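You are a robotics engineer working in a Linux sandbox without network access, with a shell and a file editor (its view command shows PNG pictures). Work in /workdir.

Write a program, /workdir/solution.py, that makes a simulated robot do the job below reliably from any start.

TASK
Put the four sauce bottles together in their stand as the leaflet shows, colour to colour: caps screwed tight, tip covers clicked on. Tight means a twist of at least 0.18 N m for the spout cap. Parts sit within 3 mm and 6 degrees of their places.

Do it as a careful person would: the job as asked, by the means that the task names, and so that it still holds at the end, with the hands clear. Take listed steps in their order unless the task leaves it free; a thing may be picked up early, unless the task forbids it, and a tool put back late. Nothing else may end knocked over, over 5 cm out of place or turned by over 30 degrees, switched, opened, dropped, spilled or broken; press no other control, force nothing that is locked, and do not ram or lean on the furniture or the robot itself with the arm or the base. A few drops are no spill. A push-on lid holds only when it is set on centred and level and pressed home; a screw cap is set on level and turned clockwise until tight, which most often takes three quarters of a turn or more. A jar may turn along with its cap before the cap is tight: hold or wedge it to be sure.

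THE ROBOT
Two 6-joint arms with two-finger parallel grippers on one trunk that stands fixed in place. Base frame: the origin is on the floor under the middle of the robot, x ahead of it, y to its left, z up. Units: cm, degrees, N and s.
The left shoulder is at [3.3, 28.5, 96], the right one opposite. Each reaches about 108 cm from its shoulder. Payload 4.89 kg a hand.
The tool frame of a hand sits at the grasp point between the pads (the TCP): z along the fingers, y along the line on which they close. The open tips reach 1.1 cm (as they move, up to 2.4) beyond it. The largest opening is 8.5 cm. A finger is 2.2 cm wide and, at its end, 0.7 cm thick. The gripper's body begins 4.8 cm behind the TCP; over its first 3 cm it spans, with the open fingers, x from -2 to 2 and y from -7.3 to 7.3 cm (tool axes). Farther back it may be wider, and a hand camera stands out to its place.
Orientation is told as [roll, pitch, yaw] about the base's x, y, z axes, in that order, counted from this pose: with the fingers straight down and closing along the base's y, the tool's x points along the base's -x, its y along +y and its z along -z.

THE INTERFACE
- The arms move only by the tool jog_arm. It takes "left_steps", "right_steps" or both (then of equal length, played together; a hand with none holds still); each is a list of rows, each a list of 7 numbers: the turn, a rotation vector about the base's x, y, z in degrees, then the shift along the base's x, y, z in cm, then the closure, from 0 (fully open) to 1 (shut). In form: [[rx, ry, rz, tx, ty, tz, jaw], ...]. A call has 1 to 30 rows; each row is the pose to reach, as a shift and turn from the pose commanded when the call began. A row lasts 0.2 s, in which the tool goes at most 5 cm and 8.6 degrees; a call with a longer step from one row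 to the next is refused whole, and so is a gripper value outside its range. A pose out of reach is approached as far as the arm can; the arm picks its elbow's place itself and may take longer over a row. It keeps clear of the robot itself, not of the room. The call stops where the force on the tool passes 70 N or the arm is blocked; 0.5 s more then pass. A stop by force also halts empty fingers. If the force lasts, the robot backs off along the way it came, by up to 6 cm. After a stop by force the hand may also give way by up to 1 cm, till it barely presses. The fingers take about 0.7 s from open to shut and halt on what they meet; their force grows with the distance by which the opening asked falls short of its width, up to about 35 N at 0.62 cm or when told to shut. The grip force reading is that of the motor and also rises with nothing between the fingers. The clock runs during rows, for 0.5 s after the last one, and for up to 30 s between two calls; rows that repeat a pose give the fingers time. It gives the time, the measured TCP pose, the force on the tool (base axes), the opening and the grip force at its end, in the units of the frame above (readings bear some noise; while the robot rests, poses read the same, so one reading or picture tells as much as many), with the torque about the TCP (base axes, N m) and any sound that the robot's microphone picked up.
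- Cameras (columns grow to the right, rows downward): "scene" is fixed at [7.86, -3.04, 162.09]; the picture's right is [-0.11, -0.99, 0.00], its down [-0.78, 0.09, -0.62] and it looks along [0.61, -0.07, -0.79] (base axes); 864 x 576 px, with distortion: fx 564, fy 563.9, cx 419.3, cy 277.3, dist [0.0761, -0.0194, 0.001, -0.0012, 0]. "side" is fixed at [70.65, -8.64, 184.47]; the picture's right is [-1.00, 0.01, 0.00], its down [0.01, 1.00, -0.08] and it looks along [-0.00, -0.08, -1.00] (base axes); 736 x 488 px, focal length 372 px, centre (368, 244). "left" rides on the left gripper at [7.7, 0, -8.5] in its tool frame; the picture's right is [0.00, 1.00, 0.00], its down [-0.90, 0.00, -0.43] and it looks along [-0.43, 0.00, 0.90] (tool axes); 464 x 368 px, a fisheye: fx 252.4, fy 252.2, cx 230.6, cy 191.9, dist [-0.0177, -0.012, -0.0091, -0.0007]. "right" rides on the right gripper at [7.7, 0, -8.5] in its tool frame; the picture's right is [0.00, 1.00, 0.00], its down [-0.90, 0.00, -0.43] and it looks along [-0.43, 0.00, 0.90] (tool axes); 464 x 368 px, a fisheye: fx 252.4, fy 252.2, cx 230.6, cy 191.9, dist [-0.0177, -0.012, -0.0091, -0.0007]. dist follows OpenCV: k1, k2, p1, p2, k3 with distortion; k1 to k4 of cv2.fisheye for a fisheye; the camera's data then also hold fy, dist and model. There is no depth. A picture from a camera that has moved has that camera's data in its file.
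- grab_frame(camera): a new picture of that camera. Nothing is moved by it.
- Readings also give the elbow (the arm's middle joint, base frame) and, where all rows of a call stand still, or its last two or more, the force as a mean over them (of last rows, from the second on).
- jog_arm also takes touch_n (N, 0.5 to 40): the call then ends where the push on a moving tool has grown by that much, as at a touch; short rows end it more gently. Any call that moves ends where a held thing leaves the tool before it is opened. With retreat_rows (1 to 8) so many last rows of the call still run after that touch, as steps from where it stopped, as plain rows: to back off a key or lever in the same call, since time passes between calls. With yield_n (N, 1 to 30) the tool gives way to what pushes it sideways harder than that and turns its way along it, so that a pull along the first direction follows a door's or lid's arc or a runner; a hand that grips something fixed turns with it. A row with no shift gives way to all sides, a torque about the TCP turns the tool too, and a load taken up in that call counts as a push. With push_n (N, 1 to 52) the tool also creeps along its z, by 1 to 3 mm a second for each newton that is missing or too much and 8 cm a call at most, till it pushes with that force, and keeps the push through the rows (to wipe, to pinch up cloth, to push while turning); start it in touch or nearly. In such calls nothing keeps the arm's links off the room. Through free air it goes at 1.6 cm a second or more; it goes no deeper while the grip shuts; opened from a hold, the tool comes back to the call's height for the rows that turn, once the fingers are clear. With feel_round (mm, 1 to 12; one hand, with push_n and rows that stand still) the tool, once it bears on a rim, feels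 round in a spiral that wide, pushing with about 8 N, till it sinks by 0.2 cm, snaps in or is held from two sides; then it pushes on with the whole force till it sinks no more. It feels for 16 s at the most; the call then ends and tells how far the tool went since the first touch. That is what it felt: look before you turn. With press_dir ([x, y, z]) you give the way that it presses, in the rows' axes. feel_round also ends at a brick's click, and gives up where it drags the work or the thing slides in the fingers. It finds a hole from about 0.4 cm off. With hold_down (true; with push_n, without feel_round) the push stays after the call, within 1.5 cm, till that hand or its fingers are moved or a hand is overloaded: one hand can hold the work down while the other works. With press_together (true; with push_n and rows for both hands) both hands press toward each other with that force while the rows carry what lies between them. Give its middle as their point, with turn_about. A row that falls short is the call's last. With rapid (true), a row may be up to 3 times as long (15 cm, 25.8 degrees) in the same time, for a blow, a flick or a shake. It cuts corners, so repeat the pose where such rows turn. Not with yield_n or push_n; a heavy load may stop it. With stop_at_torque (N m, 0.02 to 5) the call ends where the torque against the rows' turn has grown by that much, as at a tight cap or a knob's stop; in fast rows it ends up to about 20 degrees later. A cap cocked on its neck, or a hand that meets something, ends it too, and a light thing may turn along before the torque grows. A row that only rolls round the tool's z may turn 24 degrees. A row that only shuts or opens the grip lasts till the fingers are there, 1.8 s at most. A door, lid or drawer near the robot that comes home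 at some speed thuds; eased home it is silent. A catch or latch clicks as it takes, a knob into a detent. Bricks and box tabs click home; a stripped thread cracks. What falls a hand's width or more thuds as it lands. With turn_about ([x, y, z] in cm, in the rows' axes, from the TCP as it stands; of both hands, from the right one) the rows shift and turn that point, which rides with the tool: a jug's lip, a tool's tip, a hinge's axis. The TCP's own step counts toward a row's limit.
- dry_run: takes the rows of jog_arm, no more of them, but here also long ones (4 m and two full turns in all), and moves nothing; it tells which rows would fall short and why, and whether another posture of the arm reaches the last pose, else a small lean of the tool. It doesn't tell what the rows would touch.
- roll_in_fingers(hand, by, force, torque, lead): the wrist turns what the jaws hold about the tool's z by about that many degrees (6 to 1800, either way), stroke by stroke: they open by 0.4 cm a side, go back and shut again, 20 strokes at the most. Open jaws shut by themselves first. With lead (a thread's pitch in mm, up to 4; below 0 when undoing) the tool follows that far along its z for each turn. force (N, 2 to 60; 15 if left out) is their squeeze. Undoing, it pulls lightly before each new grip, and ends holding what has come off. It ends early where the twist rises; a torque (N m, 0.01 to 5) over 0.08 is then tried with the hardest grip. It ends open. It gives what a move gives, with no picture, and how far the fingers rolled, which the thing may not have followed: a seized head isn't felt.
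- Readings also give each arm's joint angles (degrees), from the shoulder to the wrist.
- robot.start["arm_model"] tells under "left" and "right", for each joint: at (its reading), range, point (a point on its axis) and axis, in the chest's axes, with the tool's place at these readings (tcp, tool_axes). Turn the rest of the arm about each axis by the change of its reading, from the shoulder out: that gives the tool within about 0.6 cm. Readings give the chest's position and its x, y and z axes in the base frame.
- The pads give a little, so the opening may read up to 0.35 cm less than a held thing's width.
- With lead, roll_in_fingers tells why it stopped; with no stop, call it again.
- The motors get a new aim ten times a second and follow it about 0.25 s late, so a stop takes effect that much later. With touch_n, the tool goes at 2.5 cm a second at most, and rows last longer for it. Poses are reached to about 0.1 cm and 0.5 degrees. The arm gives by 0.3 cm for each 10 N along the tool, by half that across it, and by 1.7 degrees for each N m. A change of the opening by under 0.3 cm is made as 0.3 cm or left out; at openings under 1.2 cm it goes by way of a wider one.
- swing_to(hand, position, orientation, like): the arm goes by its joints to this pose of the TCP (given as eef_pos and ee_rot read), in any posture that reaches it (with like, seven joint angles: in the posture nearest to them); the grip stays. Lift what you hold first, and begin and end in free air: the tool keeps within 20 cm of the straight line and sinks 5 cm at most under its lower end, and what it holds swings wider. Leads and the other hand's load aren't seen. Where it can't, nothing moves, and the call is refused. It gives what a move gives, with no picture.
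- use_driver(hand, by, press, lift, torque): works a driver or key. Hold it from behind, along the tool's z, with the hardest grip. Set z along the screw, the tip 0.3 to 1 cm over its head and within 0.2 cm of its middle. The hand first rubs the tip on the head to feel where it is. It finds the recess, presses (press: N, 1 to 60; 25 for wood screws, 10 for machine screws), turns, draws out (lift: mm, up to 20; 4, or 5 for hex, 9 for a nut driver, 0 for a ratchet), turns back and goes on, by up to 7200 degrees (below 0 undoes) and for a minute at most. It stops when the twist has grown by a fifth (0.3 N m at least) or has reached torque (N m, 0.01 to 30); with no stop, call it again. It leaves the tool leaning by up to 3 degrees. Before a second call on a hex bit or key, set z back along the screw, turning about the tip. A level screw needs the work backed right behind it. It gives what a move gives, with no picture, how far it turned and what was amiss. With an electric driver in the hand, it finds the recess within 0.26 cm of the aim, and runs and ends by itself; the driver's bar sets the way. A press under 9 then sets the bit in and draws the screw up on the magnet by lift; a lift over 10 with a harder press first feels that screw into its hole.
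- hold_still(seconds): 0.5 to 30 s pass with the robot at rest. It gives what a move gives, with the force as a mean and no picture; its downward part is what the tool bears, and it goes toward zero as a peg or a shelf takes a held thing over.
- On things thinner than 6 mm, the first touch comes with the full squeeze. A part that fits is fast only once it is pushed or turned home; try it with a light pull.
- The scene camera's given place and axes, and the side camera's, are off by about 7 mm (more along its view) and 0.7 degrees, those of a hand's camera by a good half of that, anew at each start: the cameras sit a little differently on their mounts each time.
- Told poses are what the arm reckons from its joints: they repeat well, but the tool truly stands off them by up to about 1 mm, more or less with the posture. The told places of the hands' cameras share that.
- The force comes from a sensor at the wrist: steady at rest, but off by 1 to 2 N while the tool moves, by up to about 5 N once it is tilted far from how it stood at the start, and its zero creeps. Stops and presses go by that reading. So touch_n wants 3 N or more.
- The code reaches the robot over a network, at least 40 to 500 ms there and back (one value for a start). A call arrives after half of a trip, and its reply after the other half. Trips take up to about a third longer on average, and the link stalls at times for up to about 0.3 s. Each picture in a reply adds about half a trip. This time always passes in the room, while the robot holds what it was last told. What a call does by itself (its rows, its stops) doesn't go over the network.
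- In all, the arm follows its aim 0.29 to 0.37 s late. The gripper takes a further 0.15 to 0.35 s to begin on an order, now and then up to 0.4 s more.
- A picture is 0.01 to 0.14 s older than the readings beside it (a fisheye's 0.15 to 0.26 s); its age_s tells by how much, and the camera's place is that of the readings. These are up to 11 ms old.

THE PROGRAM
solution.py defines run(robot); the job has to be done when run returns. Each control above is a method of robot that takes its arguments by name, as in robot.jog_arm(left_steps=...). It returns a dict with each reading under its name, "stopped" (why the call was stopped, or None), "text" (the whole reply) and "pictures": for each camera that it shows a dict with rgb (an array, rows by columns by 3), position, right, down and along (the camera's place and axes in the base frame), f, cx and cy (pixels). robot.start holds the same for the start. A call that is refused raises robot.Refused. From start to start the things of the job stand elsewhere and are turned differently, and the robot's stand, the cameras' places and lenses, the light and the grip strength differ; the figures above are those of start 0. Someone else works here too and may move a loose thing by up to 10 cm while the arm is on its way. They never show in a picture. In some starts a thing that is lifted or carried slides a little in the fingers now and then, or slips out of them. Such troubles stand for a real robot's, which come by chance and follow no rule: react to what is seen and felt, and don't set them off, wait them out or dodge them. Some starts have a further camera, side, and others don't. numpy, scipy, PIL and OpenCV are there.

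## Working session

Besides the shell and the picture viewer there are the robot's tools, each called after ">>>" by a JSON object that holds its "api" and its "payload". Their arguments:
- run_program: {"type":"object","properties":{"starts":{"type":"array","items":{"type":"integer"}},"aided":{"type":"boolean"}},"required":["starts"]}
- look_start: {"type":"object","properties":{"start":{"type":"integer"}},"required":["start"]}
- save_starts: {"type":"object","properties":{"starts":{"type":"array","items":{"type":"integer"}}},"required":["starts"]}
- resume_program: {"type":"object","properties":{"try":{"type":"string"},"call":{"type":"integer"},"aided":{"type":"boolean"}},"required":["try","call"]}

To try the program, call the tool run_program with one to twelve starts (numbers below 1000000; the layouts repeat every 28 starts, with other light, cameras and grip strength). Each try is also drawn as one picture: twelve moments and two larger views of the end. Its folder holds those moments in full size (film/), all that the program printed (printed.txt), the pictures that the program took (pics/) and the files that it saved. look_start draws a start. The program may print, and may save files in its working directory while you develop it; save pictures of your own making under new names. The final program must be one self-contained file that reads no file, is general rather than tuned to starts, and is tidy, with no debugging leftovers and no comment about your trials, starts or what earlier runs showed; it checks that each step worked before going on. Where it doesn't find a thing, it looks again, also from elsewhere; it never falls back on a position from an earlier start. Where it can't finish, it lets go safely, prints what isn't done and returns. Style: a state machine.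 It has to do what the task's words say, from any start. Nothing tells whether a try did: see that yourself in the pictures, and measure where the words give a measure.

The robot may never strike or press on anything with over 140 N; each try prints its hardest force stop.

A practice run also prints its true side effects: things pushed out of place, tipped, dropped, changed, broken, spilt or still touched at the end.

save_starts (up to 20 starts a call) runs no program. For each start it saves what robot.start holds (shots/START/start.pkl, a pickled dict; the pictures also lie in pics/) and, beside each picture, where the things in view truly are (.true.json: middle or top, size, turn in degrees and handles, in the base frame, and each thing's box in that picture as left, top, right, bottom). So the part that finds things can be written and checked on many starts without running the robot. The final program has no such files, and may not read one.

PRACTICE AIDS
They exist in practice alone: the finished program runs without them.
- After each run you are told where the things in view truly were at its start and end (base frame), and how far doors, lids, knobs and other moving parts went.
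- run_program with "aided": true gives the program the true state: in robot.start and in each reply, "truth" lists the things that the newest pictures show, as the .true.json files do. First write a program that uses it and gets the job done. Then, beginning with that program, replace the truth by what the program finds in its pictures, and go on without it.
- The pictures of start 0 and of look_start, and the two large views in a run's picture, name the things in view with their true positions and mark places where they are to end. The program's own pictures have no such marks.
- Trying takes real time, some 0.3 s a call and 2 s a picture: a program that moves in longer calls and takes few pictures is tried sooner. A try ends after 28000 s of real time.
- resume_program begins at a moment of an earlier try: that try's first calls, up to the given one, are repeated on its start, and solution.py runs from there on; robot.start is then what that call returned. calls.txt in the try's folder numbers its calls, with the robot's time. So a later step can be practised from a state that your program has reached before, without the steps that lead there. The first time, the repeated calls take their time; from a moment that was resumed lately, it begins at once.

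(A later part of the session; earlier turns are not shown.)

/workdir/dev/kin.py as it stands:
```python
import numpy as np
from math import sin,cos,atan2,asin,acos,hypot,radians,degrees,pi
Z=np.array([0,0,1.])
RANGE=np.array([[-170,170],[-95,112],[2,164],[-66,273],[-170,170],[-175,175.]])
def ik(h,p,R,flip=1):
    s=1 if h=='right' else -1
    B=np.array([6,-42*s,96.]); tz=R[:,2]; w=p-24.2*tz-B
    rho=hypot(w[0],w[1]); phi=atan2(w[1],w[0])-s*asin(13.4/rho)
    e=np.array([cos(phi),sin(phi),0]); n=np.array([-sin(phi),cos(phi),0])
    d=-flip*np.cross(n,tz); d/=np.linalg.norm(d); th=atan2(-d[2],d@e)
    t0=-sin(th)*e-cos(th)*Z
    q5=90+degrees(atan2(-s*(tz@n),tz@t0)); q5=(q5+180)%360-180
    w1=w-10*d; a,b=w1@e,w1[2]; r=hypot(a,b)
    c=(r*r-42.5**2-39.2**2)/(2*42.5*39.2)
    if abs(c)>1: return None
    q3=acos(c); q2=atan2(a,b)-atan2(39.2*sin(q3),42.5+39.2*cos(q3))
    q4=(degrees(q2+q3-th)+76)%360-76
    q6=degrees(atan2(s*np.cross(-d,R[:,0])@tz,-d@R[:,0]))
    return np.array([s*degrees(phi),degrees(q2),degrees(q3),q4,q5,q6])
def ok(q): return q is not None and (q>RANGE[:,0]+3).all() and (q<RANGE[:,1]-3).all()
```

```bash
cd /workdir; cat dev/src/5_fits.py dev/src/6_arm.py
```

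```text
# ----------------------------------------------------------- finding things by their colours

# For each kind: the tilts at which it comes to rest, the height of the middle of its outline over
# its base, and the least and the most area of that outline.
RESTS = {"bottle": (0, 90), "valve": (0, 135, 180), "cap": (0, 90, 121), "cover": (90, 0, 180)}
BULK = {"bottle": 7.7, "valve": 0.7, "cap": 1.8, "cover": 0.9}
AREAS = {"bottle": (12.0, 27.0), "valve": (3.5, 14.0), "cap": (9.0, 25.0), "cover": (1.2, 4.5)}
LYING_HEIGHT = {"bottle": 3.8, "valve": 0.8, "cap": 2.0, "cover": 0.7}

Fit = namedtuple("Fit", "part cost error")


def sightings(view, room, kind, colour):
    """Spots where a picture shows a blob of a part's colour and size that no known tall thing explains."""
    spots = []
    for blob in view.blobs(colour):
        spot = view.on_level(blob.ray, TABLE_TOP + LYING_HEIGHT[kind])
        spot = view.on_level(blob.ray, room.floor_under(spot) + LYING_HEIGHT[kind])
        least, most = AREAS[kind]
        if (least < blob.solid_angle * norm(spot - view.origin) ** 2 < most and blob.wholeness > 0.75
                and room.inside_table(spot) > 0 and not room.hides(view.origin, spot)):
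            spots.append(spot)
    return spots


def find_parts(views, room, kind, colour, count):
    """Up to count loose parts of a kind and colour, the ones that are seen best."""
    spots = [(spot, 1 / view.scale(spot)) for view in views for spot in sightings(view, room, kind, colour)]
    found = []
    while spots and len(found) < count:
        places, weights = map(np.array, zip(*spots))
        near = norm(places[:, None] - places) < 1.5
        group = near[(near @ weights).argmax()]
        spot = np.average(places[group], 0, weights[group])
        spots = [entry for entry in spots if norm(entry[0] - spot) > 2.5]
        if not any(other.colour == colour and other.distance(spot[None])[0] < 0.3 for other in room.parts):
            fit = fit_resting(Part(kind, colour, spot), spot, views, room)
            if fit and fit.error < 1.2:
                found.append(fit.part)
    return found


def outlines(part, spot, views, slack):
    """For each picture that shows a part's colour about a spot: the rays along the border of that colour."""
    sights = []
    reach = (3.4 if part.kind == "bottle" else hypot(part.shape.radius, part.shape.height - BULK[part.kind])) + slack
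    for view in views:
        way, distance = unit(spot - view.origin), norm(spot - view.origin)
        blobs = [blob for blob in view.blobs(part.colour) if len(blob.border) > 8
                 and (norm(blob.border - way) * distance < reach).mean() > 0.3]
        if blobs:
            blob = max(blobs, key=lambda blob: blob.solid_angle)
            rays = blob.border[norm(blob.border - way) * distance < reach]
            sights.append((view, rays[::len(rays) // 60 + 1]))
    return sights


def adjust(part, sights, expectation, rounds=20):
    """Shift and tilt a part until its outline runs along the rays, within what is expected of it."""
    first, second = across(part.axis)

    def trial(change):
        return part.moved(part.middle + change[:3], part.axis + change[3] * first + change[4] * second)

    def misses(candidate):
        return [candidate.miss(view.origin, rays) / view.scale(part.middle) for view, rays in sights]

    def errors(change):
        candidate = trial(change - 1)
        weighted = [np.arcsinh(miss) * 10 / sqrt(max(len(miss), 25)) for miss in misses(candidate)]
        return np.concatenate(weighted + [expectation(candidate)])

    result = least_squares(errors, np.ones(5), loss="soft_l1", diff_step=3e-3, max_nfev=rounds, ftol=1e-3,
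                           x_scale=[1, 1, 1, 0.4, 0.4])
    fitted = trial(result.x - 1)
    return Fit(fitted, result.cost, np.minimum(np.abs(np.concatenate(misses(fitted))), 4).mean())


def fit_resting(part, spot, views, room, slack=0.8):
    """The pose of a part that rests on the table or a tray about a spot; None if no picture shows it."""
    views = sorted((view for view in views if view.shows(spot) and not room.hides(view.origin, spot, [part])),
                   key=lambda view: view.scale(spot))
    sights = outlines(part, spot, views[:3], slack)
    if not sights:
        return None
    floor, fits = room.floor_under(spot), []
    for tilt in RESTS[part.kind]:
        def at_rest(candidate, tilt=radians(tilt)):
            axis = sin(tilt) * unit(candidate.axis * FLAT) + cos(tilt) * UP
            return np.r_[(candidate.lowest - floor) / 0.08, (candidate.axis - axis) / 0.025]

        guesses = []
        for azimuth in range(0, 360, 20) if tilt % 180 else (0,):
            axis = sin(radians(tilt)) * heading(azimuth) + cos(radians(tilt)) * UP
            guess = part.moved(spot + axis * (part.shape.height / 2 - BULK[part.kind]), axis).resting_on(floor)
            guesses.append((sum(np.abs(guess.miss(view.origin, rays)).mean() for view, rays in sights), guess))
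        best = min(guesses, key=lambda entry: entry[0])[1]
        fits.append(adjust(best, sights, at_rest))
        if tilt == 90:
            fits.append(adjust(fits[-1].part.moved(fits[-1].part.middle, -fits[-1].part.axis), sights, at_rest))
    global DBG; DBG = fits
    return min(fits, key=lambda fit: fit.cost)


def fit_expected(part, views, shift, tilt, slack=0.8):
    """The pose of a part that is expected at a place, give or take a shift (x, y, z) and a tilt; None if not seen."""
    sights = outlines(part, part.point(BULK[part.kind]), views, slack)
    if not sights:
        return None
    return adjust(part, sights, lambda candidate: np.r_[(candidate.middle - part.middle) / shift,
                                                        (candidate.axis - part.axis) / radians(tilt)])


def fit_ring(views, centre, edges, reach):
    """The centre of level circular edges, each (radius, 1 if brighter outside else -1), and their contrast."""
    gap = max(0.08, 1.2 * min(view.scale(centre) for view in views))
    pattern = np.concatenate([ring(radius + side * gap, radius - side * gap) for radius, side in edges], 1)
    frame, score = search(pattern, lambda pairs: contrast(views, pairs, limit=0.6), Frame(centre, 0),
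                          [(reach, gap), (reach, gap), FIXED])
    return frame.origin, score


MOUTH_EDGES = ((MOUTH_RADIUS, 1),)
SEAL_EDGES = ((SEAL_RADIUS + SEAL_CORD, 1), (SEAL_RADIUS - SEAL_CORD, -1))


# --------------------------------------------------------------------------- moving the arms

PARKED = {"right": Pose(np.array([30.0, -55.0, 112.0]), aim(0)), "left": Pose(np.array([30.0, 55.0, 112.0]), aim(0))}
ROW_SHIFT, ROW_TURN, ROWS_PER_CALL = 3.5, 7.0, 20
TRAVEL_MARGIN = 1.5


class Lost(Setback):
    """The part has left the fingers."""


class Link:
    """The robot and its newest readings."""

    def __init__(self, robot):
        self.robot, self.reply = robot, robot.start

    def jog(self, **arguments):
        try:
            self.reply = self.robot.jog_arm(**arguments)
        except self.robot.Refused as refusal:
            raise Setback(f"a move was refused: {refusal}") from None

    def heard(self, sound):
        return any(line.startswith("heard") and sound in line for line in self.reply["text"].splitlines())


def line(start, goal, step=ROW_SHIFT):
    """Poses along the straight way between two poses."""
    distance, angle = start.gap(goal)
    count = int(max(distance / step, angle / ROW_TURN)) + 1
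    rotation, shift = turn_vector(goal.rotation @ start.rotation.T), goal.position - start.position
    return [Pose(start.position + shift * share, turn(rotation * share) @ start.rotation)
            for share in np.arange(1, count + 1) / count]


class Arm:
    """One arm with its gripper and its camera."""

    def __init__(self, link, hand, room):
        self.link, self.hand, self.room = link, hand, room
        self.other = self.lens = None
        self.opening = FULL_OPENING
        self.held = self.held_width = None

    def reading(self, name):
        return np.array(self.link.reply[f"{self.hand}_{name}"], float)

    @property
    def pose(self):
        rotation = Rotation.from_euler("xyz", self.reading("ee_rot"), degrees=True).as_matrix()
        return Pose(self.reading("eef_pos"), rotation @ FINGERS_DOWN)

    @property
    def width(self):
        return float(self.reading("opening"))

    @property
    def load(self):
        """The held part in the base frame."""
        return self.held.carried(*self.pose)

    def joints(self, pose):
        found = posture(self.hand, *pose)
        return found.joints if found else None

    # ---- room to move

    def balls(self, pose, opening, held=None):
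        """The arm, the hand and what it holds as balls; None if the pose is out of reach."""
        found = posture(self.hand, *pose)
        if found is None:
            return None
        outline = hand_balls(round(opening, 1))
        return np.vstack([found.balls, placed(np.vstack([outline, held.balls()]) if held else outline, *pose)])

    def clearance(self, poses, opening, held=None, skip=(), other=None):
        """For each pose the free distance to things and to the ground; other is the other arm as balls."""
        bodies = [self.balls(pose, opening, held) for pose in poses]
        if any(body is None for body in bodies):
            return np.full((2, len(poses)), -np.inf)
        points, radii = np.array(bodies)[..., :3], bodies[0][:, 3]
        things = self.room.to_things(points, skip)
        if other is not None:
            things = np.minimum(things, (norm(points[..., None, :] - other[:, :3]) - other[:, 3]).min(-1) - 0.7)
        return np.array([(things - radii).min(-1), (self.room.to_ground(points) - radii).min(-1)])

    def body(self):
        return self.balls(self.pose, self.width, self.held)

    def joint_path(self, poses):
        """Poses at most a row apart that lead through the given ones with even joint speeds."""
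        path = []
        for start, goal in zip(poses, poses[1:]):
            first, last = self.joints(start), self.joints(goal)
            rough = [pose_of(self.hand, joints) for joints in np.linspace(first, last, 9)]
            gaps = np.array([a.gap(b) for a, b in zip(rough, rough[1:])]).max(0) / (ROW_SHIFT, ROW_TURN)
            if gaps.max() > 1e-3:
                between = np.linspace(first, last, int(gaps.max() * 8) + 2)[1:-1]
                path += [pose_of(self.hand, joints) for joints in between] + [goal, goal]
        return path or [poses[-1]]

    def raised(self, pose, level):
        """A pose lifted until hand and load are above a level, and drawn in as far as the reach asks."""
        body = self.balls(pose, self.width, self.held)
        rise = max(level - (body[:, 2] - body[:, 3]).min(), 0)
        inward = unit((ARM_BASE[self.hand] - pose.position) * FLAT)
        candidates = (pose.shifted(UP * rise + inward * pull) for pull in np.arange(0, 25, 1.5))
        return next((candidate for candidate in candidates if self.joints(candidate) is not None), pose)

    def detours(self, start, goal):
        """Lists of poses to go by, the plainest first."""
        if norm((goal.position - start.position) * FLAT) < 7.5 and start.gap(goal)[1] < 25:
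            yield []
        cruise = max([part.middle[2] + part.shape.size for part in self.room.loose] + [78.0]) + 1.5
        for level in sorted({cruise} | {level for level in (83.0, 88.0, 93.0, 97.0, 102.0) if level > cruise}):
            yield [self.raised(start, level), self.raised(goal, level)]
        for level, back in product((cruise, 93.0, 102.0), (8.0, 16.0)):
            vias = [self.raised(start, level), self.raised(goal, level)]
            for way in (-self.room.stand.v, unit((ARM_BASE[self.hand] - goal.position) * FLAT)):
                drawn = [via.shifted(way * back) for via in vias]
                for middle in (drawn[:1], drawn[1:], drawn):
                    yield [vias[0], *middle, vias[1]]
                yield [vias[0], drawn[1], goal.shifted(way * back)]
                yield [start.shifted(way * back), drawn[0], vias[1]]

    def route(self, goal):
        """A free way to a pose; the margin may be smaller only close to its ends."""
        start = self.pose
        if self.joints(start) is None or self.joints(goal) is None:
            return line(start, goal)
        opening, other = max(self.width, self.opening), self.other.body()
        for vias in self.detours(start, goal):
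            if any(self.joints(via) is None for via in vias):
                continue
            path = self.joint_path([start, *vias, goal])
            fine = [start] + [pose for a, b in zip([start] + path, path) for pose in line(a, b, 1.8)]
            free = self.clearance(fine, opening, self.held, other=other).min(0)
            run = np.cumsum([0] + [norm(b.position - a.position) for a, b in zip(fine, fine[1:])])
            needed = np.minimum(np.minimum(free[0] + 0.1 * run, free[-1] + 0.1 * (run[-1] - run)) - 0.3, TRAVEL_MARGIN)
            if np.isfinite(free).all() and (free >= needed).all():
                return path
        raise Setback(f"the {self.hand} arm has no free way")

    # ---- moves

    def jog(self, rows, **options):
        """Play rows of (turn, shift); tells why they were stopped, if they were."""
        closure = 1 - self.opening / FULL_OPENING
        steps = [[float(value) for value in (*rotation, *shift, closure)] for rotation, shift in rows]
        self.link.jog(**{f"{self.hand}_steps": steps}, **options)
        if self.held and self.width < self.held_width - 0.45:
            raise Lost(f"the {self.held} has left the fingers")
        return self.link.reply["stopped"]

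    def follow(self, path, **options):
        for first in range(0, len(path), ROWS_PER_CALL):
            position, rotation = self.pose
            stop = self.jog([(turn_vector(pose.rotation @ rotation.T), pose.position - position)
                             for pose in path[first:first + ROWS_PER_CALL]], **options)
            if stop:
                return stop
        return None

    def shift(self, offset, step=2.0, **options):
        """Move by an offset from the pose that was last commanded."""
        count = int(norm(offset) / step) + 1
        return self.jog([(np.zeros(3), offset * min(n / count, 1)) for n in range(1, count + 2)], **options)

    def back_off(self, offset):
        """Move clear of a contact; a stop on the way does not keep the hand there."""
        goal = self.pose.shifted(offset)
        if self.shift(offset):
            self.follow(line(self.pose, goal, 2.0))

    def glide(self, goal, touch=6.0):
        """Go straight to a pose, gently; tells whether it was reached without a touch."""
        self.follow(line(self.pose, goal, 1.5) + [goal], touch_n=touch)
        return self.pose.gap(goal)[0] < 0.3

    def settle(self, goal):
        """Go to a pose close by, as exactly as the arm can."""
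        for _ in range(3):
            distance, angle = self.pose.gap(goal)
            if distance < 0.06 and angle < 0.45:
                break
            if self.follow(line(self.pose, goal, 2.0) + [goal]):
                raise Setback(f"the {self.hand} hand met something")

    def travel(self, goal, opening=None):
        if opening is not None:
            self.opening = opening
        for _ in range(2):
            stop = self.follow(self.route(goal) + [goal])
            if stop and "held thing" not in stop:
                raise Setback(f"the {self.hand} arm was stopped on its way: {stop}")
            distance, angle = self.pose.gap(goal)
            if distance < 0.5 and angle < 2:
                return
        raise Setback(f"the {self.hand} arm did not get to its place")

    def park(self):
        if self.pose.gap(PARKED[self.hand])[0] > 2:
            self.travel(PARKED[self.hand])

    def grip(self, opening):
        self.opening = opening
        self.jog([(np.zeros(3), np.zeros(3))] * 3)

    def release(self, opening):
        self.held = None
        self.grip(opening)

    # ---- pictures

    def picture(self):
        return self.link.robot.grab_frame(camera=self.hand)["pictures"][self.hand]

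    def look(self):
        return View(self.picture(), self.lens, self.width)

    def look_at(self, point, spots, skip=(), side=None):
        """Look at a point from a free place that puts it at one of some spots of the tool frame.

        If side is given, the camera is to look from that direction.
        """
        outward, now = azimuth_of(point - ARM_BASE[self.hand]), self.joints(self.pose)
        leans = [(0, 0)] + [(lean, outward + off) for lean in (15, 30, 45) for off in (0, -50, 50)]
        options = []
        for (rank, spot), (lean, toward), yaw in product(enumerate(spots), leans, range(0, 360, 30)):
            rotation = aim(yaw, lean, toward)
            pose = Pose(point - rotation @ spot, rotation)
            joints = self.joints(pose)
            if joints is not None:
                cost = rank + lean / 20 + abs(joints[5]) / 120 + (0 if now is None else abs(joints - now).max() / 200)
                cost += (angle_between(pose.eye - point, UP) if side is None
                         else angle_between((pose.eye - point) * FLAT, side)) / 25
                options.append((cost, len(options), pose))
        for _, _, pose in sorted(options):
            if (self.clearance([pose], FULL_OPENING, self.held, other=self.other.body()).min() > TRAVEL_MARGIN
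                    and not self.room.hides(pose.eye, point, skip)):
                self.travel(pose, None if self.held else max(self.opening, 6.0))
                return self.look()
        raise Setback(f"the {self.hand} hand has no place to look from")
```

```bash
cd /workdir; cat dev/src/7_plan.py; cat tmp/t10.py; cat tmp/t3.py tmp/t7.py; cat dev/vis.py
```

```text
# --------------------------------------------------------------------------- planning grasps

# Where the pads take a part: the height over its base, its width there, the opening to come with,
# how far the tips reach past that point, and whether they close along the axis. The first hold of
# each kind is the one to fit it with.
Hold = namedtuple("Hold", "height width opening depth endwise", defaults=[False])
HOLDS = {
    "bottle": (Hold(12.4, 3.4, 5.5, 0.7), Hold(9.3, 5.0, 6.6, 1.2)),
    "seal": (Hold(0.25, 0.75, 1.6, 0.25),),
    "valve": (Hold(1.55, 1.2, 3.0, 0.42), Hold(0.72, 3.5, 4.8, 0.5)),
    "cap": (Hold(1.5, 4.5, 5.7, 0.9),),
    "cover": (Hold(0.95, 1.4, 2.8, 0.6), Hold(0.9, 1.8, 3.0, 0.5, True)),
}
SEAL_OFFSET = 1.88
RIGHTS_ITSELF = {"bottle": 0, "seal": 0, "valve": 25, "cap": 25, "cover": 0}  # from this tilt, when let go
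MOST_LEAN, APPROACH, GROUND_GAP = 55.0, 4.5, 0.1
# Where the held part hovers for the last look: how far over the top of what it goes on, and how far beside it.
HOVER = {"bottle": (1.5, 0.0), "seal": (4.0, 3.0), "valve": (4.0, 2.5), "cap": (4.5, 2.7), "cover": (3.0, 4.5)}
TOPS = {"bottle": 3.8, "seal": 13.0, "valve": 13.0, "cap": 14.3, "cover": 17.25}  # over the cup's floor

# purpose is "fit", "raise" (stand it up on a free spot) or "move" (lay it down where it is easier to take).
Grasp = namedtuple("Grasp", "arm hold pose approach held purpose cost")
Drop = namedtuple("Drop", "pose part")


def tidied(part):
    """The part with a tilt that is within the noise of a plain one set to that."""
    for tilt in (0, 90, 180):
        if abs(part.tilt - tilt) < 7:
            return part.moved(part.middle, sin(radians(tilt)) * unit(part.axis * FLAT) + cos(radians(tilt)) * UP)
    return part


def orientations(part, hold, level):
    """Tool orientations whose pads fit a hold; level is a direction to count from for an upright part."""
    if hold.endwise:
        closings = [part.axis, -part.axis]
    else:
        first = unit(np.cross(part.axis, UP)) if abs(part.axis[2]) < 0.999 else level
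        closings = [turn(part.axis * angle) @ first for angle in range(0, 360, 15)]
    for closing in closings:
        if abs(closing[2]) < 0.52:
            for pitch in span(60, 7.5):
                forward = turn(closing * pitch) @ unit(closing * closing[2] - UP)
                yield np.array([np.cross(closing, forward), closing, forward]).T


def grip_pose(part, hold, rotation, to_ground, side=0):
    """The pose that has a hold's point between the pads, the fingers clear of ground and part; None if there is none."""
    point = part.point(hold.height) + rotation[:, 1] * side * SEAL_OFFSET
    tip = reach_of_tips(hold.width)
    fingers = np.vstack([hand_balls(round(hold.width + 0.3, 1)), hand_balls(hold.opening)])
    fingers = fingers[fingers[:, 2] > -4]
    for toward_corner in (0.0, 0.5) if abs(rotation[2, 0]) > 0.2 else (0.0,):
        position = point - rotation @ [-toward_corner * np.sign(rotation[2, 0]), 0, tip - hold.depth]
        for rise in np.arange(0, 0.9, 0.08):
            pose = Pose(position + UP * rise, rotation)
            on_pad = rotation.T @ (point - pose.position)
            if abs(on_pad[0]) > 0.85 or tip - on_pad[2] < min(0.6 * hold.depth, 0.33):
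                break
            balls = placed(fingers, *pose)
            if (to_ground(balls[:, :3]) - balls[:, 3]).min() >= GROUND_GAP and (
                    part.kind == "seal" or (part.distance(balls[:, :3]) - balls[:, 3]).min() >= GROUND_GAP):
                return pose
    return None


def centred(held, hold, side):
    """A part in the tool frame, as the closing pads have lined it up."""
    axis = np.sign(held.axis) * [0, 1, 0] if hold.endwise else unit(held.axis * [1, 0, 1])
    point = held.point(hold.height) * [1, 0, 1] - [0, side * SEAL_OFFSET, 0]
    return held.moved(point + axis * (held.shape.height / 2 - hold.height), axis)


def strain(joints):
    """A cost for joints near the ends of their ranges."""
    spare = np.minimum(joints - JOINT_RANGE[:, 0], JOINT_RANGE[:, 1] - joints)
    return np.maximum(1 - spare / 12, 0).sum() * 1.5 + abs(joints[5]) / 200


def hover_over(arm, held, rotation, seat):
    """The pose from which the camera sees both a held part and its seat."""
    over, beside = HOVER[held.kind]
    camera_side = unit(rotation[:, 0] * FLAT)
    if rotation[2, 0] > 0.3:
        camera_side = -camera_side
    middle = at_height(seat.middle, CUP_FLOOR + TOPS[held.kind] + over + held.shape.height / 2)
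    return Pose(middle - camera_side * beside * (1 if rotation[2, 0] < 0.3 else -1) - rotation @ held.middle, rotation)


def plan_fitting(arm, held, sauce):
    """The orientation in which a held part goes into its seat best; None if there is none."""
    room, options = arm.room, []
    seat = room.seat(held.kind, sauce)
    upright = turn(swing(FINGERS_DOWN @ held.axis, UP)) @ FINGERS_DOWN
    for yaw in range(0, 360, 15):
        rotation = turn(UP * (room.stand.yaw + yaw)) @ upright
        final, hover = Pose(seat.middle - rotation @ held.middle, rotation), hover_over(arm, held, rotation, seat)
        joints = [arm.joints(pose) for pose in (final, hover)]
        if all(entry is not None for entry in joints):
            off_front = angle_between((hover.eye - seat.middle) * FLAT, -room.stand.v)
            options.append((max(map(strain, joints)) + off_front / 60, yaw, final, hover))
    width = HOLDS[held.kind][0].opening
    for _, _, final, hover in sorted(options):
        if (arm.clearance([final, hover], width, skip=room.stack(sauce)).min() > 0.4
                and arm.clearance([hover], width, held).min() > 0.8):
            return final.rotation
    return None


def free_spots(room, part):
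    """Places with much room round them that the right hand reaches from straight above, the best first."""
    spots = table_map(room, TABLE_TOP)[::5, ::5]
    spots[..., 2] = room.floor_under(spots)
    free = np.minimum(room.to_things(spots + UP, [part]), room.to_steps(spots) + 1.5)
    free = np.minimum(free, room.inside_table(spots) - 1.5)
    reach = norm((spots - ARM_BASE["right"]) * FLAT)
    score = np.minimum(free, 8) + 3 - norm((spots - part.middle) * FLAT) / 40 - np.maximum(reach - 74, 0) / 8
    return peaks(score * (free > part.shape.radius + 2.2) * (reach > 48) * (reach < 86), spots, 0, 5)[:8]


def plan_drop(arm, held, hold, rotation, part, sauce, follow_up):
    """Where and how to set down a part that is held in an orientation; None if there is no good way.

    With follow_up it must be possible to take the part from there and get on with it.
    """
    for spot in free_spots(arm.room, part):
        options = []
        for yaw in range(0, 360, 20):
            turned = turn(UP * yaw) @ rotation
            pose = Pose(spot - turned @ held.middle, turned)
            body = placed(np.vstack([hand_balls(hold.opening), hand_balls(round(hold.width, 1)), held.balls()]), *pose)
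            pose = pose.shifted(UP * (spot[2] + GROUND_GAP - (body[:, 2] - body[:, 3]).min()))
            joints = arm.joints(pose)
            if joints is not None:
                top_end = (turned @ held.axis) * FLAT
                options.append((strain(joints) - top_end @ unit(ARM_BASE["right"] - spot), yaw, pose))
        tried = 0
        for _, _, pose in sorted(options):
            things, ground = arm.clearance([pose, pose.shifted(UP * APPROACH)], hold.opening, held, [part]).min(1)
            if things < 1.0 or ground < 0:
                continue
            lying = held.carried(*pose)
            if lying.tilt <= RIGHTS_ITSELF[part.kind] + 1:
                lying = lying.moved(lying.point(0) + UP * lying.shape.height / 2, UP)
            lying = lying.resting_on(spot[2])
            if not follow_up or plan_grasp([arm if arm.hand == "right" else arm.other], lying, sauce, part):
                return Drop(pose, lying)
            tried += 1
            if tried == 3:
                break
    return None


def drop_rotation(grasp_rotation, held, purpose):
    """The orientation, apart from its yaw, in which a held part is set down."""
    if purpose == "move":
        return grasp_rotation
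    upright = turn(swing(FINGERS_DOWN @ held.axis, UP)) @ FINGERS_DOWN
    excess = max(angle_between(upright[:, 2], -UP) - MOST_LEAN, 0)
    return turn(unit(np.cross(upright[:, 2], -UP)) * excess) @ upright


def purposes(part, rank, rotation):
    """What a grasp can be good for, with a cost for each."""
    slant = angle_between(rotation[:, 2], -part.axis)
    if rank == 0 and slant <= (MOST_LEAN if part.kind == "cover" else 1):
        yield "fit", (slant / 40) ** 2 + (1.5 if rotation[:, 0] @ part.axis < -0.2 else 0)
    if abs(rotation[:, 1] @ part.axis) < 0.5:
        if slant <= MOST_LEAN + RIGHTS_ITSELF[part.kind]:
            yield "raise", 6 + (min(slant, MOST_LEAN) / 40) ** 2 + max(slant - MOST_LEAN, 0) / 10
        elif part.tilt > 150 and slant - MOST_LEAN < 100:
            yield "raise", 8 + slant / 20
    if part.tilt > 10:
        yield "move", 14


def plan_grasp(arms, part, sauce, instead_of=None):
    """The best way to take a part; None if there is none.

    instead_of is the part's present self when this looks ahead to a place where it is to be laid.
    """
    room, skip, part = arms[0].room, [part, instead_of], tidied(part)
    options = []
    for rank, hold in enumerate(HOLDS[part.kind]):
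        for rotation in orientations(part, hold, room.table.v):
            cost = 2 * rank + (angle_between(rotation[:, 2], -UP) / 40) ** 2 + 6 * abs(rotation[2, 1])
            if part.kind == "seal":
                cost += 3 * abs(rotation[:, 1] @ room.table.u)
            for (purpose, extra), arm, side in product(purposes(part, rank, rotation), arms,
                                                       (1, -1) if part.kind == "seal" else (0,)):
                if purpose != "move" or not instead_of:
                    total = cost + extra + (2 if arm.hand == "left" else 0)
                    options.append((total, len(options), arm, hold, rotation, side, purpose))
    best = None
    for cost, _, arm, hold, rotation, side, purpose in sorted(options):
        if best and cost >= best.cost:
            break
        if arm.joints(Pose(part.point(hold.height) - rotation[:, 2] * 1.5, rotation)) is None:
            continue
        pose = grip_pose(part, hold, rotation, room.to_ground, side)
        if pose is None:
            continue
        approach = pose.shifted(APPROACH * unit(UP - rotation[:, 2]))
        things, ground = arm.clearance(line(approach, pose, 1.2) + [approach], hold.opening, skip=skip).min(1)
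        if things < 0.15 or ground < 0.05:
            continue
        now = arm.joints(arm.pose)
        cost += 3 * max(1.2 - things, 0) + max(strain(arm.joints(entry)) for entry in (pose, approach))
        cost += 0 if now is None else abs(arm.joints(approach) - now).max() / 150
        if best and cost >= best.cost:
            continue
        held = centred(part.relative_to(*pose), hold, side)
        if purpose == "fit":
            possible = plan_fitting(arm, held, sauce) is not None
        else:
            possible = plan_drop(arm, held, hold, drop_rotation(rotation, held, purpose), instead_of or skip[0], sauce,
                                 follow_up=purpose == "move")
        if possible:
            best = Grasp(arm, hold, pose, approach, held, purpose, cost)
    return best
import sys; sys.path.insert(0,'/workdir/tmp')
from t7 import *
rng=np.random.default_rng(0)
for k in range(200):
    h=S.HANDS[k%2]; p=rng.uniform([30,-50,75],[100,40,110]); R=S.aim(rng.uniform(-180,180),rng.uniform(0,70),rng.uniform(-180,180))
    a=S.posture(h,p,R)
    if a: assert max(S.pose_of(h,a.joints).gap(S.Pose(p,R)))<1e-4
class L: 
    def __init__(s): s.reply={}; [s.set(h,S.PARKED[h],8.53) for h in S.HANDS]
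    def set(s,h,pose,w): s.reply.update({h+'_eef_pos':pose.position,h+'_ee_rot':S.Rotation.from_matrix(pose.rotation@S.FINGERS_DOWN).as_euler('xyz',degrees=True),h+'_opening':w})
def full(s):
    import os
    f=f'/workdir/tmp/room{s}.pkl'
    if os.path.exists(f): return pickle.load(open(f,'rb'))
    vs,T,O=views(s); r=room(vs)
    r.loose=S.find_bottles(vs,r)+S.find_seals(vs,r)
    for kind,cols,n in(('valve',['blue'],4),('cap',S.SAUCES,1),('cover',S.SAUCES,1)):
        for c in cols: r.loose+=S.find_parts(vs,r,kind,c,n)
    r.ribs=[S.Frame(S.at_height(p.middle,72),r.table.yaw) for p in r.loose if p.kind=='seal']
    pickle.dump(r,open(f,'wb')); return r
if __name__=='__main__':
  for s in map(int,sys.argv[1:]):
    r=full(s); l=L(); arms=[S.Arm(l,h,r) for h in S.HANDS]; arms[0].other,arms[1].other=arms[1],arms[0]
    for kind in S.SEATS:
        out=[]
        for sauce in r.order:
            p=[p for p in r.loose if p.kind==kind and p.colour==S.colour_of(kind,sauce)][0]; txt=f"{S.norm((p.middle-S.ARM_BASE['right'])*S.FLAT):.0f}/{p.tilt:.0f}:"
            for n in range(4):
                t=time.time(); g=S.plan_grasp(arms,p,sauce)
                if not g: txt+='NONE'; break
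                txt+=f"{g.arm.hand[0]}{g.purpose}{S.HOLDS[kind].index(g.hold)}({g.pose.lean:.0f},c{g.cost:.0f},{time.time()-t:.1f}s)"
                if g.purpose=='fit': break
                d=S.plan_drop(g.arm,g.held,g.hold,S.drop_rotation(g.pose.rotation,g.held,g.purpose),p,sauce,g.purpose=='move')
                r.loose.remove(p); p=d.part; r.loose.append(p)
            r.loose.remove(p); r.fitted[kind,sauce]=r.seat(kind,sauce); out.append(txt)
        print(s,kind,' | '.join(out))
import sys,time; sys.path.insert(0,'/workdir/dev')
import sol as S
from vis import *
def views(s):
    L,O=survey(s); out=[]
    for h in('left','right'):
        E=[e for e in L if e['cam']==h]; lens=S.Lens(E[0]['pic']); lens.calibrate([e['pic'] for e in E])
        out+=[S.View(e['pic'],lens,8.53) for e in E]
    T={}
    for e in L:
        for t in e['truth']: T[(t['name'],tuple(t['centre']))]=t
    return out,list(T.values()),O
def rect(v,o,ex,ey,xr,yr,res):
    x,y=np.meshgrid(np.arange(*xr,res),np.arange(yr[1],yr[0],-res)); P=np.array(o)+x[...,None]*ex+y[...,None]*ey
    uv=v.project(P).astype('f4'); im=cv2.remap(v.rgb,uv[...,0],uv[...,1],cv2.INTER_CUBIC); ok=v.shows(P)
    return im,ok
if __name__=='__main__':
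    out=[]
    for s in (29,31,34):
        vs,T,O=views(s); print(s,len(T),[t for t in T if 'stand' in t['name']])
        G=0;N=0
        for v in vs:
            im,ok=rect(v,O,U,V,(-50,60),(-28,60),0.25); l=np.log(im[...,1:].mean(-1).clip(0)+12)
            g=np.hypot(*np.gradient(l)); ok=cv2.erode(ok.astype('u1'),np.ones((3,3)))>0
            G=G+np.minimum(g,0.08)*ok; N=N+ok
        im=(G/np.maximum(N,1)*3100).clip(0,255).astype('u1'); out.append(grid(np.dstack([im]*3),(-50,60),(-28,60),0.25,10))
    save(out,3)
import sys; sys.path.insert(0,'/workdir/tmp')
from t3 import *
np.set_printoptions(precision=2,suppress=True,linewidth=170)
def room(vs):
    r=S.Room(); r.stand,r.order=S.find_stand(vs); r.table,r.table_width=S.find_table(vs,r.stand); r.leaflet=S.find_leaflet(vs,r.table,r.table_width); r.trays=S.find_trays(vs,r); return r
if __name__=='__main__':
  for s in range(28,38):
    vs,T,O=views(s); r=room(vs); t=time.time()
    for name,z,b,d in(('bottle',85.3,(1.9,),0.7),('seal',73.65,(1.2,2.9),2.05)):
        sp=S.table_map(r,z); M=np.sort([S.ring_map(v,sp,b,d) for v in vs],0)[-2:].mean(0)
        P=np.array([t['centre'] for t in T if name in t['name']])
        pk=S.peaks(M,sp,0.0,4)[:6]
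        print(s,name,[(round(float(M[S.norm(sp-p)<1e-3][0]),2),round(float(S.norm((P-p)[:,:2]).min()),1)) for p in pk],round(time.time()-t,1))
import numpy as np, cv2, pickle, glob
from scipy.spatial.transform import Rotation as Rot
from scipy.optimize import least_squares
R0=np.diag([-1.,1,-1]); Z=np.array([0,0,1.])
def Rof(rpy): return Rot.from_euler('xyz',rpy,degrees=True).as_matrix()@R0
def unit(v): v=np.asarray(v,float); return v/np.linalg.norm(v,axis=-1,keepdims=True)
class View:
    def __init__(s,p,cal=np.zeros(6)):
        s.p=p; s.rgb=p['rgb']; s.pos0=np.array(p['position']); s.R0=Rot.from_matrix(np.array([p['right'],p['down'],p['along']]).T).as_matrix()
        s.f=np.array([p['f'],p.get('fy',p['f'])]); s.c=np.array([p['cx'],p['cy']]); s.k=p.get('dist'); s.set(cal)
    def set(s,cal):
        s.pos=s.pos0+s.R0@cal[:3]; s.R=s.R0@Rot.from_rotvec(cal[3:6],degrees=True).as_matrix(); return s
    def dist(s,t): k=s.k; t2=t*t; return t*(1+t2*(k[0]+t2*(k[1]+t2*(k[2]+t2*k[3]))))
    def project(s,P):
        c=(P-s.pos)@s.R; r=np.hypot(c[...,0],c[...,1])+1e-9; t=np.minimum(np.arctan2(r,c[...,2]),1.35)
        return s.c+s.f*c[...,:2]*(s.dist(t)/r)[...,None]
    def rays(s,uv):
        q=(np.asarray(uv,float)-s.c)/s.f; r=np.linalg.norm(q,axis=-1)+1e-9
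        T=np.linspace(0,1.3,600); t=np.interp(r,s.dist(T),T)
        return np.concatenate([q*(np.sin(t)/r)[...,None],np.cos(t)[...,None]],-1)@s.R.T
    def onz(s,uv,z):
        d=s.rays(uv); return s.pos+d*((z-s.pos[2])/d[...,2])[...,None]
    def sample(s,uv,img=None):
        img=s.rgb if img is None else img
        return cv2.remap(img,uv[...,0].astype('f4'),uv[...,1].astype('f4'),cv2.INTER_CUBIC)
    def plane(s,o,ex,ey,xr,yr,res):
        x,y=np.meshgrid(np.arange(*xr,res),np.arange(yr[1],yr[0],-res))
        return s.sample(s.project(np.array(o)+x[...,None]*ex+y[...,None]*ey))
def load(run): return pickle.load(open(glob.glob(f'/workdir/runs/{run}*/log.pkl')[0],'rb'))
def grid(im,xr,yr,res,step=1):
    im=im.copy(); ov=im.copy()
    for x in np.arange(np.ceil(xr[0]/step)*step,xr[1],step):
        c=int(round((x-xr[0])/res)); cv2.line(ov,(c,0),(c,im.shape[0]),(255,0,255),1); cv2.putText(im,'%g'%x,(c+2,12),0,0.4,(255,0,255),1)
    for y in np.arange(np.ceil(yr[0]/step)*step,yr[1],step):
        c=int(round((yr[1]-y)/res)); cv2.line(ov,(0,c),(im.shape[1],c),(255,0,255),1); cv2.putText(im,'%g'%y,(2,c-2),0,0.4,(255,0,255),1)
    return cv2.addWeighted(im,0.7,ov,0.3,0)
def save(ims,cols=None,name='a'):
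    ims=list(ims); cols=cols or len(ims)
    H=max(i.shape[0] for i in ims); W=max(i.shape[1] for i in ims)
    ims=[np.pad(i,((0,H-i.shape[0]),(0,W-i.shape[1]),(0,0))) for i in ims]
    while len(ims)%cols: ims.append(ims[0]*0)
    cv2.imwrite(f'/workdir/tmp/{name}.png',np.vstack([np.hstack(ims[r:r+cols]) for r in range(0,len(ims),cols)])[...,::-1])
CAL0={'left':np.array([ 0.279, -0.283,  0.179, -0.297,  0.076, -0.055]),'right':np.array([-0.001,  0.58 ,  0.18,  0.02 , -0.209,  0.079])}
def V0(e): return View(e['pic'],CAL0[e['cam']])
def tool(e,h): return np.array(e['read'][h+'_eef_pos']),Rof(e['read'][h+'_ee_rot'])
def tip(w): return 1.1+np.sqrt(5.75**2-(w/2-0.55)**2)-4.4
def side(v,o,xr,yr,res,step=0.5):
    "picture on the upright plane through o that faces the camera"
    d=unit((np.array(o)-v.pos)*[1,1,0]); ex=np.cross(d,Z)
    return grid(v.plane(o,ex,Z,xr,yr,res),xr,yr,res,step)
def crop(e,x0=132,x1=332,y0=170,y1=330,S=2.4,g=0.7):
    im=cv2.resize((255*(e['pic']['rgb'][y0:y1,x0:x1]/255)**g).astype('u1'),None,fx=S,fy=S,interpolation=cv2.INTER_CUBIC)
    cv2.putText(im,e['tag'],(5,20),0,0.6,(255,0,255),2); return im
a0=np.radians(-45); U=np.array([np.cos(a0),np.sin(a0),0]); V=np.array([-np.sin(a0),np.cos(a0),0])
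def survey(s):
    L=pickle.load(open(glob.glob(f'/workdir/runs/02[5-9]_start{s}/log.pkl')[0],'rb'))
    se=[t for t in L[0]['truth'] if t['name']=='neck seal'][0]
    return L,np.array([se['centre'][0]+28,se['centre'][1]-23,72])
```

View /workdir/start0/pics/000_scene.png

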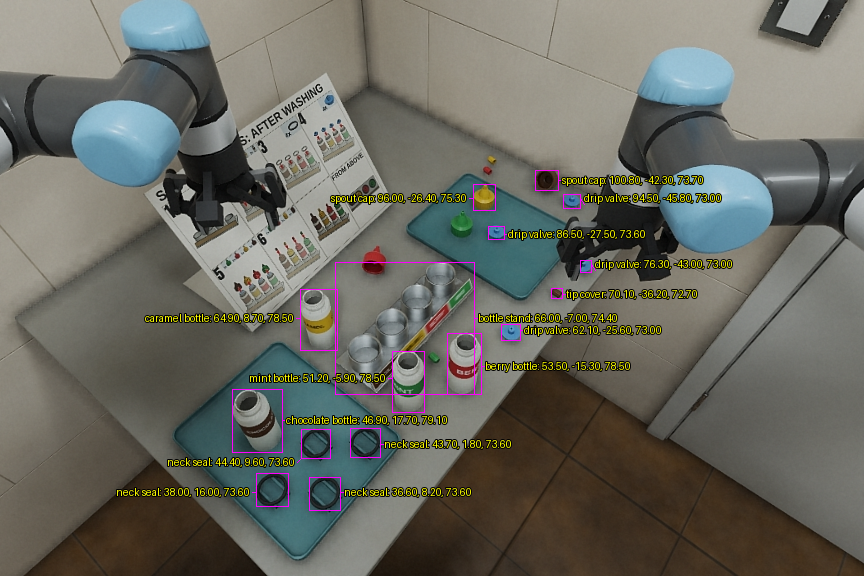

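```bash
cd /workdir; cat dev/probe.py; cat dev/p.sh dev/mont.py; ls runs; cat solution.py; ls runs/026*; tail -30 runs/026*/printed.txt
```

```text
import numpy as np, os, sys, pickle, time
from scipy.spatial.transform import Rotation as Rot
R0=np.diag([-1.,1,-1])
def Rof(rpy): return Rot.from_euler('xyz',rpy,degrees=True).as_matrix()@R0
Z=np.array([0,0,1.])
def frame(z,y):
    z=np.array(z,float); z/=np.linalg.norm(z); y=np.array(y,float); y-=z*(z@y); y/=np.linalg.norm(y)
    return np.array([np.cross(y,z),y,z]).T
class A:
    def __init__(s,robot):
        s.r=robot; s.last=robot.start; s.jaw={h:(0 if s.last[h+'_opening']>8.3 else 1) for h in('left','right')}; s.log=[]
    def pose(s,h): return np.array(s.last[h+'_eef_pos']),Rof(s.last[h+'_ee_rot'])
    def say(s,h,tag=''):
        L=s.last
        print(tag,h,L[h+'_eef_pos'],L[h+'_ee_rot'],'F',L[h+'_wrist_force'],'T',L[h+'_wrist_torque'],'open',L[h+'_opening'],L[h+'_finger_force'],L['stopped'],L['t'],[k+':'+str(L[k]) for k in L if not k.startswith(('left_','right_','chest','text','pictures','stopped','t','left joints','right joints'))])
    def go(s,h,p=None,R=None,jaw=None,step=4,quiet=False,**kw):
        if jaw is not None: s.jaw[h]=jaw
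        if p is None: p=s.pose(h)[0]
        if R is None: R=s.pose(h)[1]
        while True:
            p0,Rr=s.pose(h); d=np.array(p)-p0; rv=Rot.from_matrix(R@Rr.T).as_rotvec(degrees=True)
            n=int(max(np.linalg.norm(d)/step,np.linalg.norm(rv)/8))+1
            rows=[list(rv*k/n)+list(d*k/n)+[s.jaw[h]] for k in range(1,min(n,30)+1)]
            s.last=s.r.jog_arm(**{h+'_steps':[[float(x) for x in r] for r in rows]},**kw)
            if n<=30 or s.last['stopped']: break
        if not quiet: s.say(h,str(np.round(p,2)))
    def by(s,h,d,**kw): s.go(h,s.pose(h)[0]+d,**kw)
    def grip(s,h,jaw):
        s.jaw[h]=jaw
        s.last=s.r.jog_arm(**{h+'_steps':[[0,0,0,0,0,0,jaw]]*3}); s.say(h,'grip %.3f'%jaw)
    def shot(s,h,tag=''):
        r=s.r.grab_frame(camera=h); p=r['pictures'][h]
        s.log.append(dict(tag=tag,cam=h,pic=p,read={k:v for k,v in s.last.items() if k not in('pictures','text')}))
        pickle.dump(s.log,open('log.pkl','wb')); return p
    def campose(s,target,dist,along,down):
        along=np.array(along,float); along/=np.linalg.norm(along)
        down=np.array(down,float); down-=along*(along@down); down/=np.linalg.norm(down)
        right=np.cross(down,along)
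        Ct=np.array([[0,1,0],[-0.902,0,-0.4316],[-0.4316,0,0.902]]).T
        R=np.array([right,down,along]).T@Ct.T
        R=Rot.from_matrix(R).as_matrix()
        c=np.array(target)-along*dist
        return c-R@np.array([7.7,0,-8.5]),R
    def cam(s,h,target,dist,along,down,tag=''):
        s.go(h,*s.campose(target,dist,along,down))
        return s.shot(h,tag)
a0=np.radians(-45); U=np.array([np.cos(a0),np.sin(a0),0]); V=np.array([-np.sin(a0),np.cos(a0),0])
O=np.array([66,-7,72.])
T=lambda u,v,z: O+u*U+v*V+z*Z
def tip(w): return 1.1+np.sqrt(5.75**2-(w/2-0.55)**2)-4.4
def az(d): return np.array([np.cos(np.radians(d)),np.sin(np.radians(d)),0])
from kin import ik, ok
def swing(tz):
    ax=np.cross(-Z,tz); s=np.linalg.norm(ax)
    return ax/(s+1e-12)*np.arctan2(s,-tz[2])
def split(R):
    sw=swing(R[:,2]); M=Rot.from_rotvec(-sw).as_matrix()@R@R0.T
    return sw,np.arctan2(M[1,0],M[0,0])
def join(sw,yaw): return (Rot.from_rotvec(sw)*Rot.from_rotvec(yaw*Z)).as_matrix()@R0
def Ry(yaw,tilt=0,toward=0):
    "yaw in degrees; fingers lean by tilt toward azimuth"
    return join(np.cross(-Z,az(toward))*np.radians(tilt),np.radians(yaw))
def mv(s,h,p=None,R=None,jaw=None,step=4,quiet=True,**kw):
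    if jaw is not None: s.jaw[h]=jaw
    p0,Ra=s.pose(h); p=p0 if p is None else np.array(p,float); R=Ra if R is None else R
    s0,y0=split(Ra); s1,y1=split(R); dy=(y1-y0+np.pi)%(2*np.pi)-np.pi
    for d in (dy,dy-np.sign(dy)*2*np.pi):
        n=int(max(np.linalg.norm(p-p0)/step,np.degrees(abs(d)+np.linalg.norm(s1-s0))/8))+1
        W=[(p0+(p-p0)*k/n,join(s0+(s1-s0)*k/n,y0+d*k/n)) for k in range(1,n+1)]
        Q=[ik(h,*w) for w in [(p0,Ra)]+W]
        if all(ok(q) for q in Q[1:]) and (Q[0] is None or np.abs(np.diff(Q,axis=0)).max()<60): break
    else: raise Exception(f'no path {h} {p} {Q[-1]}')
    while W:
        p0,Ra=s.pose(h); part,W=W[:20],W[20:]
        rows=[[float(x) for x in [*Rot.from_matrix(r@Ra.T).as_rotvec(degrees=True),*(q-p0),s.jaw[h]]] for q,r in part]
        s.last=s.r.jog_arm(**{h+'_steps':rows},**kw)
        if s.last['stopped']: break
    if not quiet or s.last['stopped']: s.say(h,str(np.round(p,2)))
A.mv=mv
CUP=[T(u-0.1,0.7,0) for u in(-10.65,-3.55,3.55,10.65)]
PARK={'left':[35,50,108],'right':[35,-50,108]}
def J(w): return 1-w/8.53
N=[np.array(x) for x in ([58.97,1.1,86],[63.97,-3.85,86],[69.0,-8.87,86],[73.97,-13.97,86])]
def extra(L): return [l for l in L['text'].split('\n') if not l.startswith(('left_','right_','chest','t:','left joints','right joints'))]
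def press(a,h,dz,n,fmax,d=None):
    d=-Z if d is None else d
    for k in range(n):
        a.last=a.r.jog_arm(**{h+'_steps':[[0,0,0,*[float(x) for x in d*dz],a.jaw[h]]]*2}); L=a.last
        print('  ',L[h+'_eef_pos'],L[h+'_wrist_force'],extra(L))
        if L[h+'_wrist_force'][2]>fmax: break
#!/bin/bash
# print the log of a run
cat /workdir/runs/$1*/printed.txt | cut -c1-${2:-220}
import sys,pickle,cv2,numpy as np,glob
# mont.py run [scale] [cols] [idx...]  -> tmp/a.png
run=sys.argv[1]; sc=float(sys.argv[2]); cols=int(sys.argv[3])
L=pickle.load(open(glob.glob(f'/workdir/runs/{run}*/log.pkl')[0],'rb'))
idx=[int(x) for x in sys.argv[4:]] or range(len(L))
ims=[]
for i in idx:
    im=cv2.resize(L[i]['pic']['rgb'],(int(464*sc),int(368*sc)),interpolation=cv2.INTER_CUBIC)
    cv2.putText(im,f"{i} {L[i]['tag']}",(5,20),0,0.6,(255,0,255),2); ims.append(im)
while len(ims)%cols: ims.append(ims[0]*0)
cv2.imwrite('/workdir/tmp/a.png',np.vstack([np.hstack(ims[r:r+cols]) for r in range(0,len(ims),cols)])[...,::-1])
003_start0
004_start0
005_start0
006_start0
007_start0
008_start0
009_start0
010_start0
011_start0
012_start0
013_start0
014_start0
015_start0
016_start0
017_start0
018_start0
019_start0
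020_start0
021_start0
022_start0
023_start0
024_start1
024_start5
025_start28
025_start29
025_start30
025_start31
025_start32
025_start33
025_start34
025_start35
025_start36
025_start37
026_start0
import sys; sys.path.insert(0,'/workdir/dev')
from probe import *
def run(robot):
    a=A(robot); h='right'; l='left'
    a.mv(l,[50,25,108],Ry(0)); a.mv(h,[70,-25,96],Ry(-50))
    d=az(-50)
    a.mv(l,*a.campose(np.array([70,-25,104.]),32,d,Z))
    for yaw,w in((-50,8.53),(-50,5.6),(-50,3),(-50,0),(40,3),(40,8.53)):
        a.mv(h,[70,-25,96],Ry(yaw),jaw=J(w)); a.grip(h,J(w)); a.shot(l,f'{yaw} {w}')
calls.txt
film
film.png
log.pkl
pics
printed.txt
solution.py
grip 0.000 right [70.04, -25.0, 95.95] [0.2, 0.1, -49.9] F [-0.3, 0.2, -0.2] T [-0.05, -0.04, 0.0] open 8.53 0.1 None 11.4 []
grip 0.343 right [69.97, -25.0, 96.01] [0.2, 0.1, -49.9] F [-0.3, 0.5, 0.1] T [-0.07, -0.04, 0.0] open 5.63 0.1 None 14.3 []
grip 0.648 right [69.97, -24.99, 96.01] [-0.1, -0.2, -50.4] F [-0.4, 0.2, -0.5] T [-0.03, -0.06, 0.0] open 3.04 0.0 None 17.3 []
grip 1.000 right [70.09, -25.02, 96.02] [-0.5, 0.1, -49.9] F [-0.4, 0.5, -0.2] T [-0.08, -0.07, 0.02] open 0.0 26.5 None 20.2 []
grip 0.648 right [70.02, -24.97, 95.95] [0.3, 0.4, 40.0] F [-0.1, 0.2, 0.0] T [-0.04, 0.0, 0.0] open 2.99 0.0 None 24.8 []
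grip 0.000 right [69.95, -25.01, 96.04] [0.0, -0.4, 40.0] F [0.1, 0.5, 0.1] T [-0.07, 0.0, -0.01] open 8.53 0.0 None 27.9 []
```

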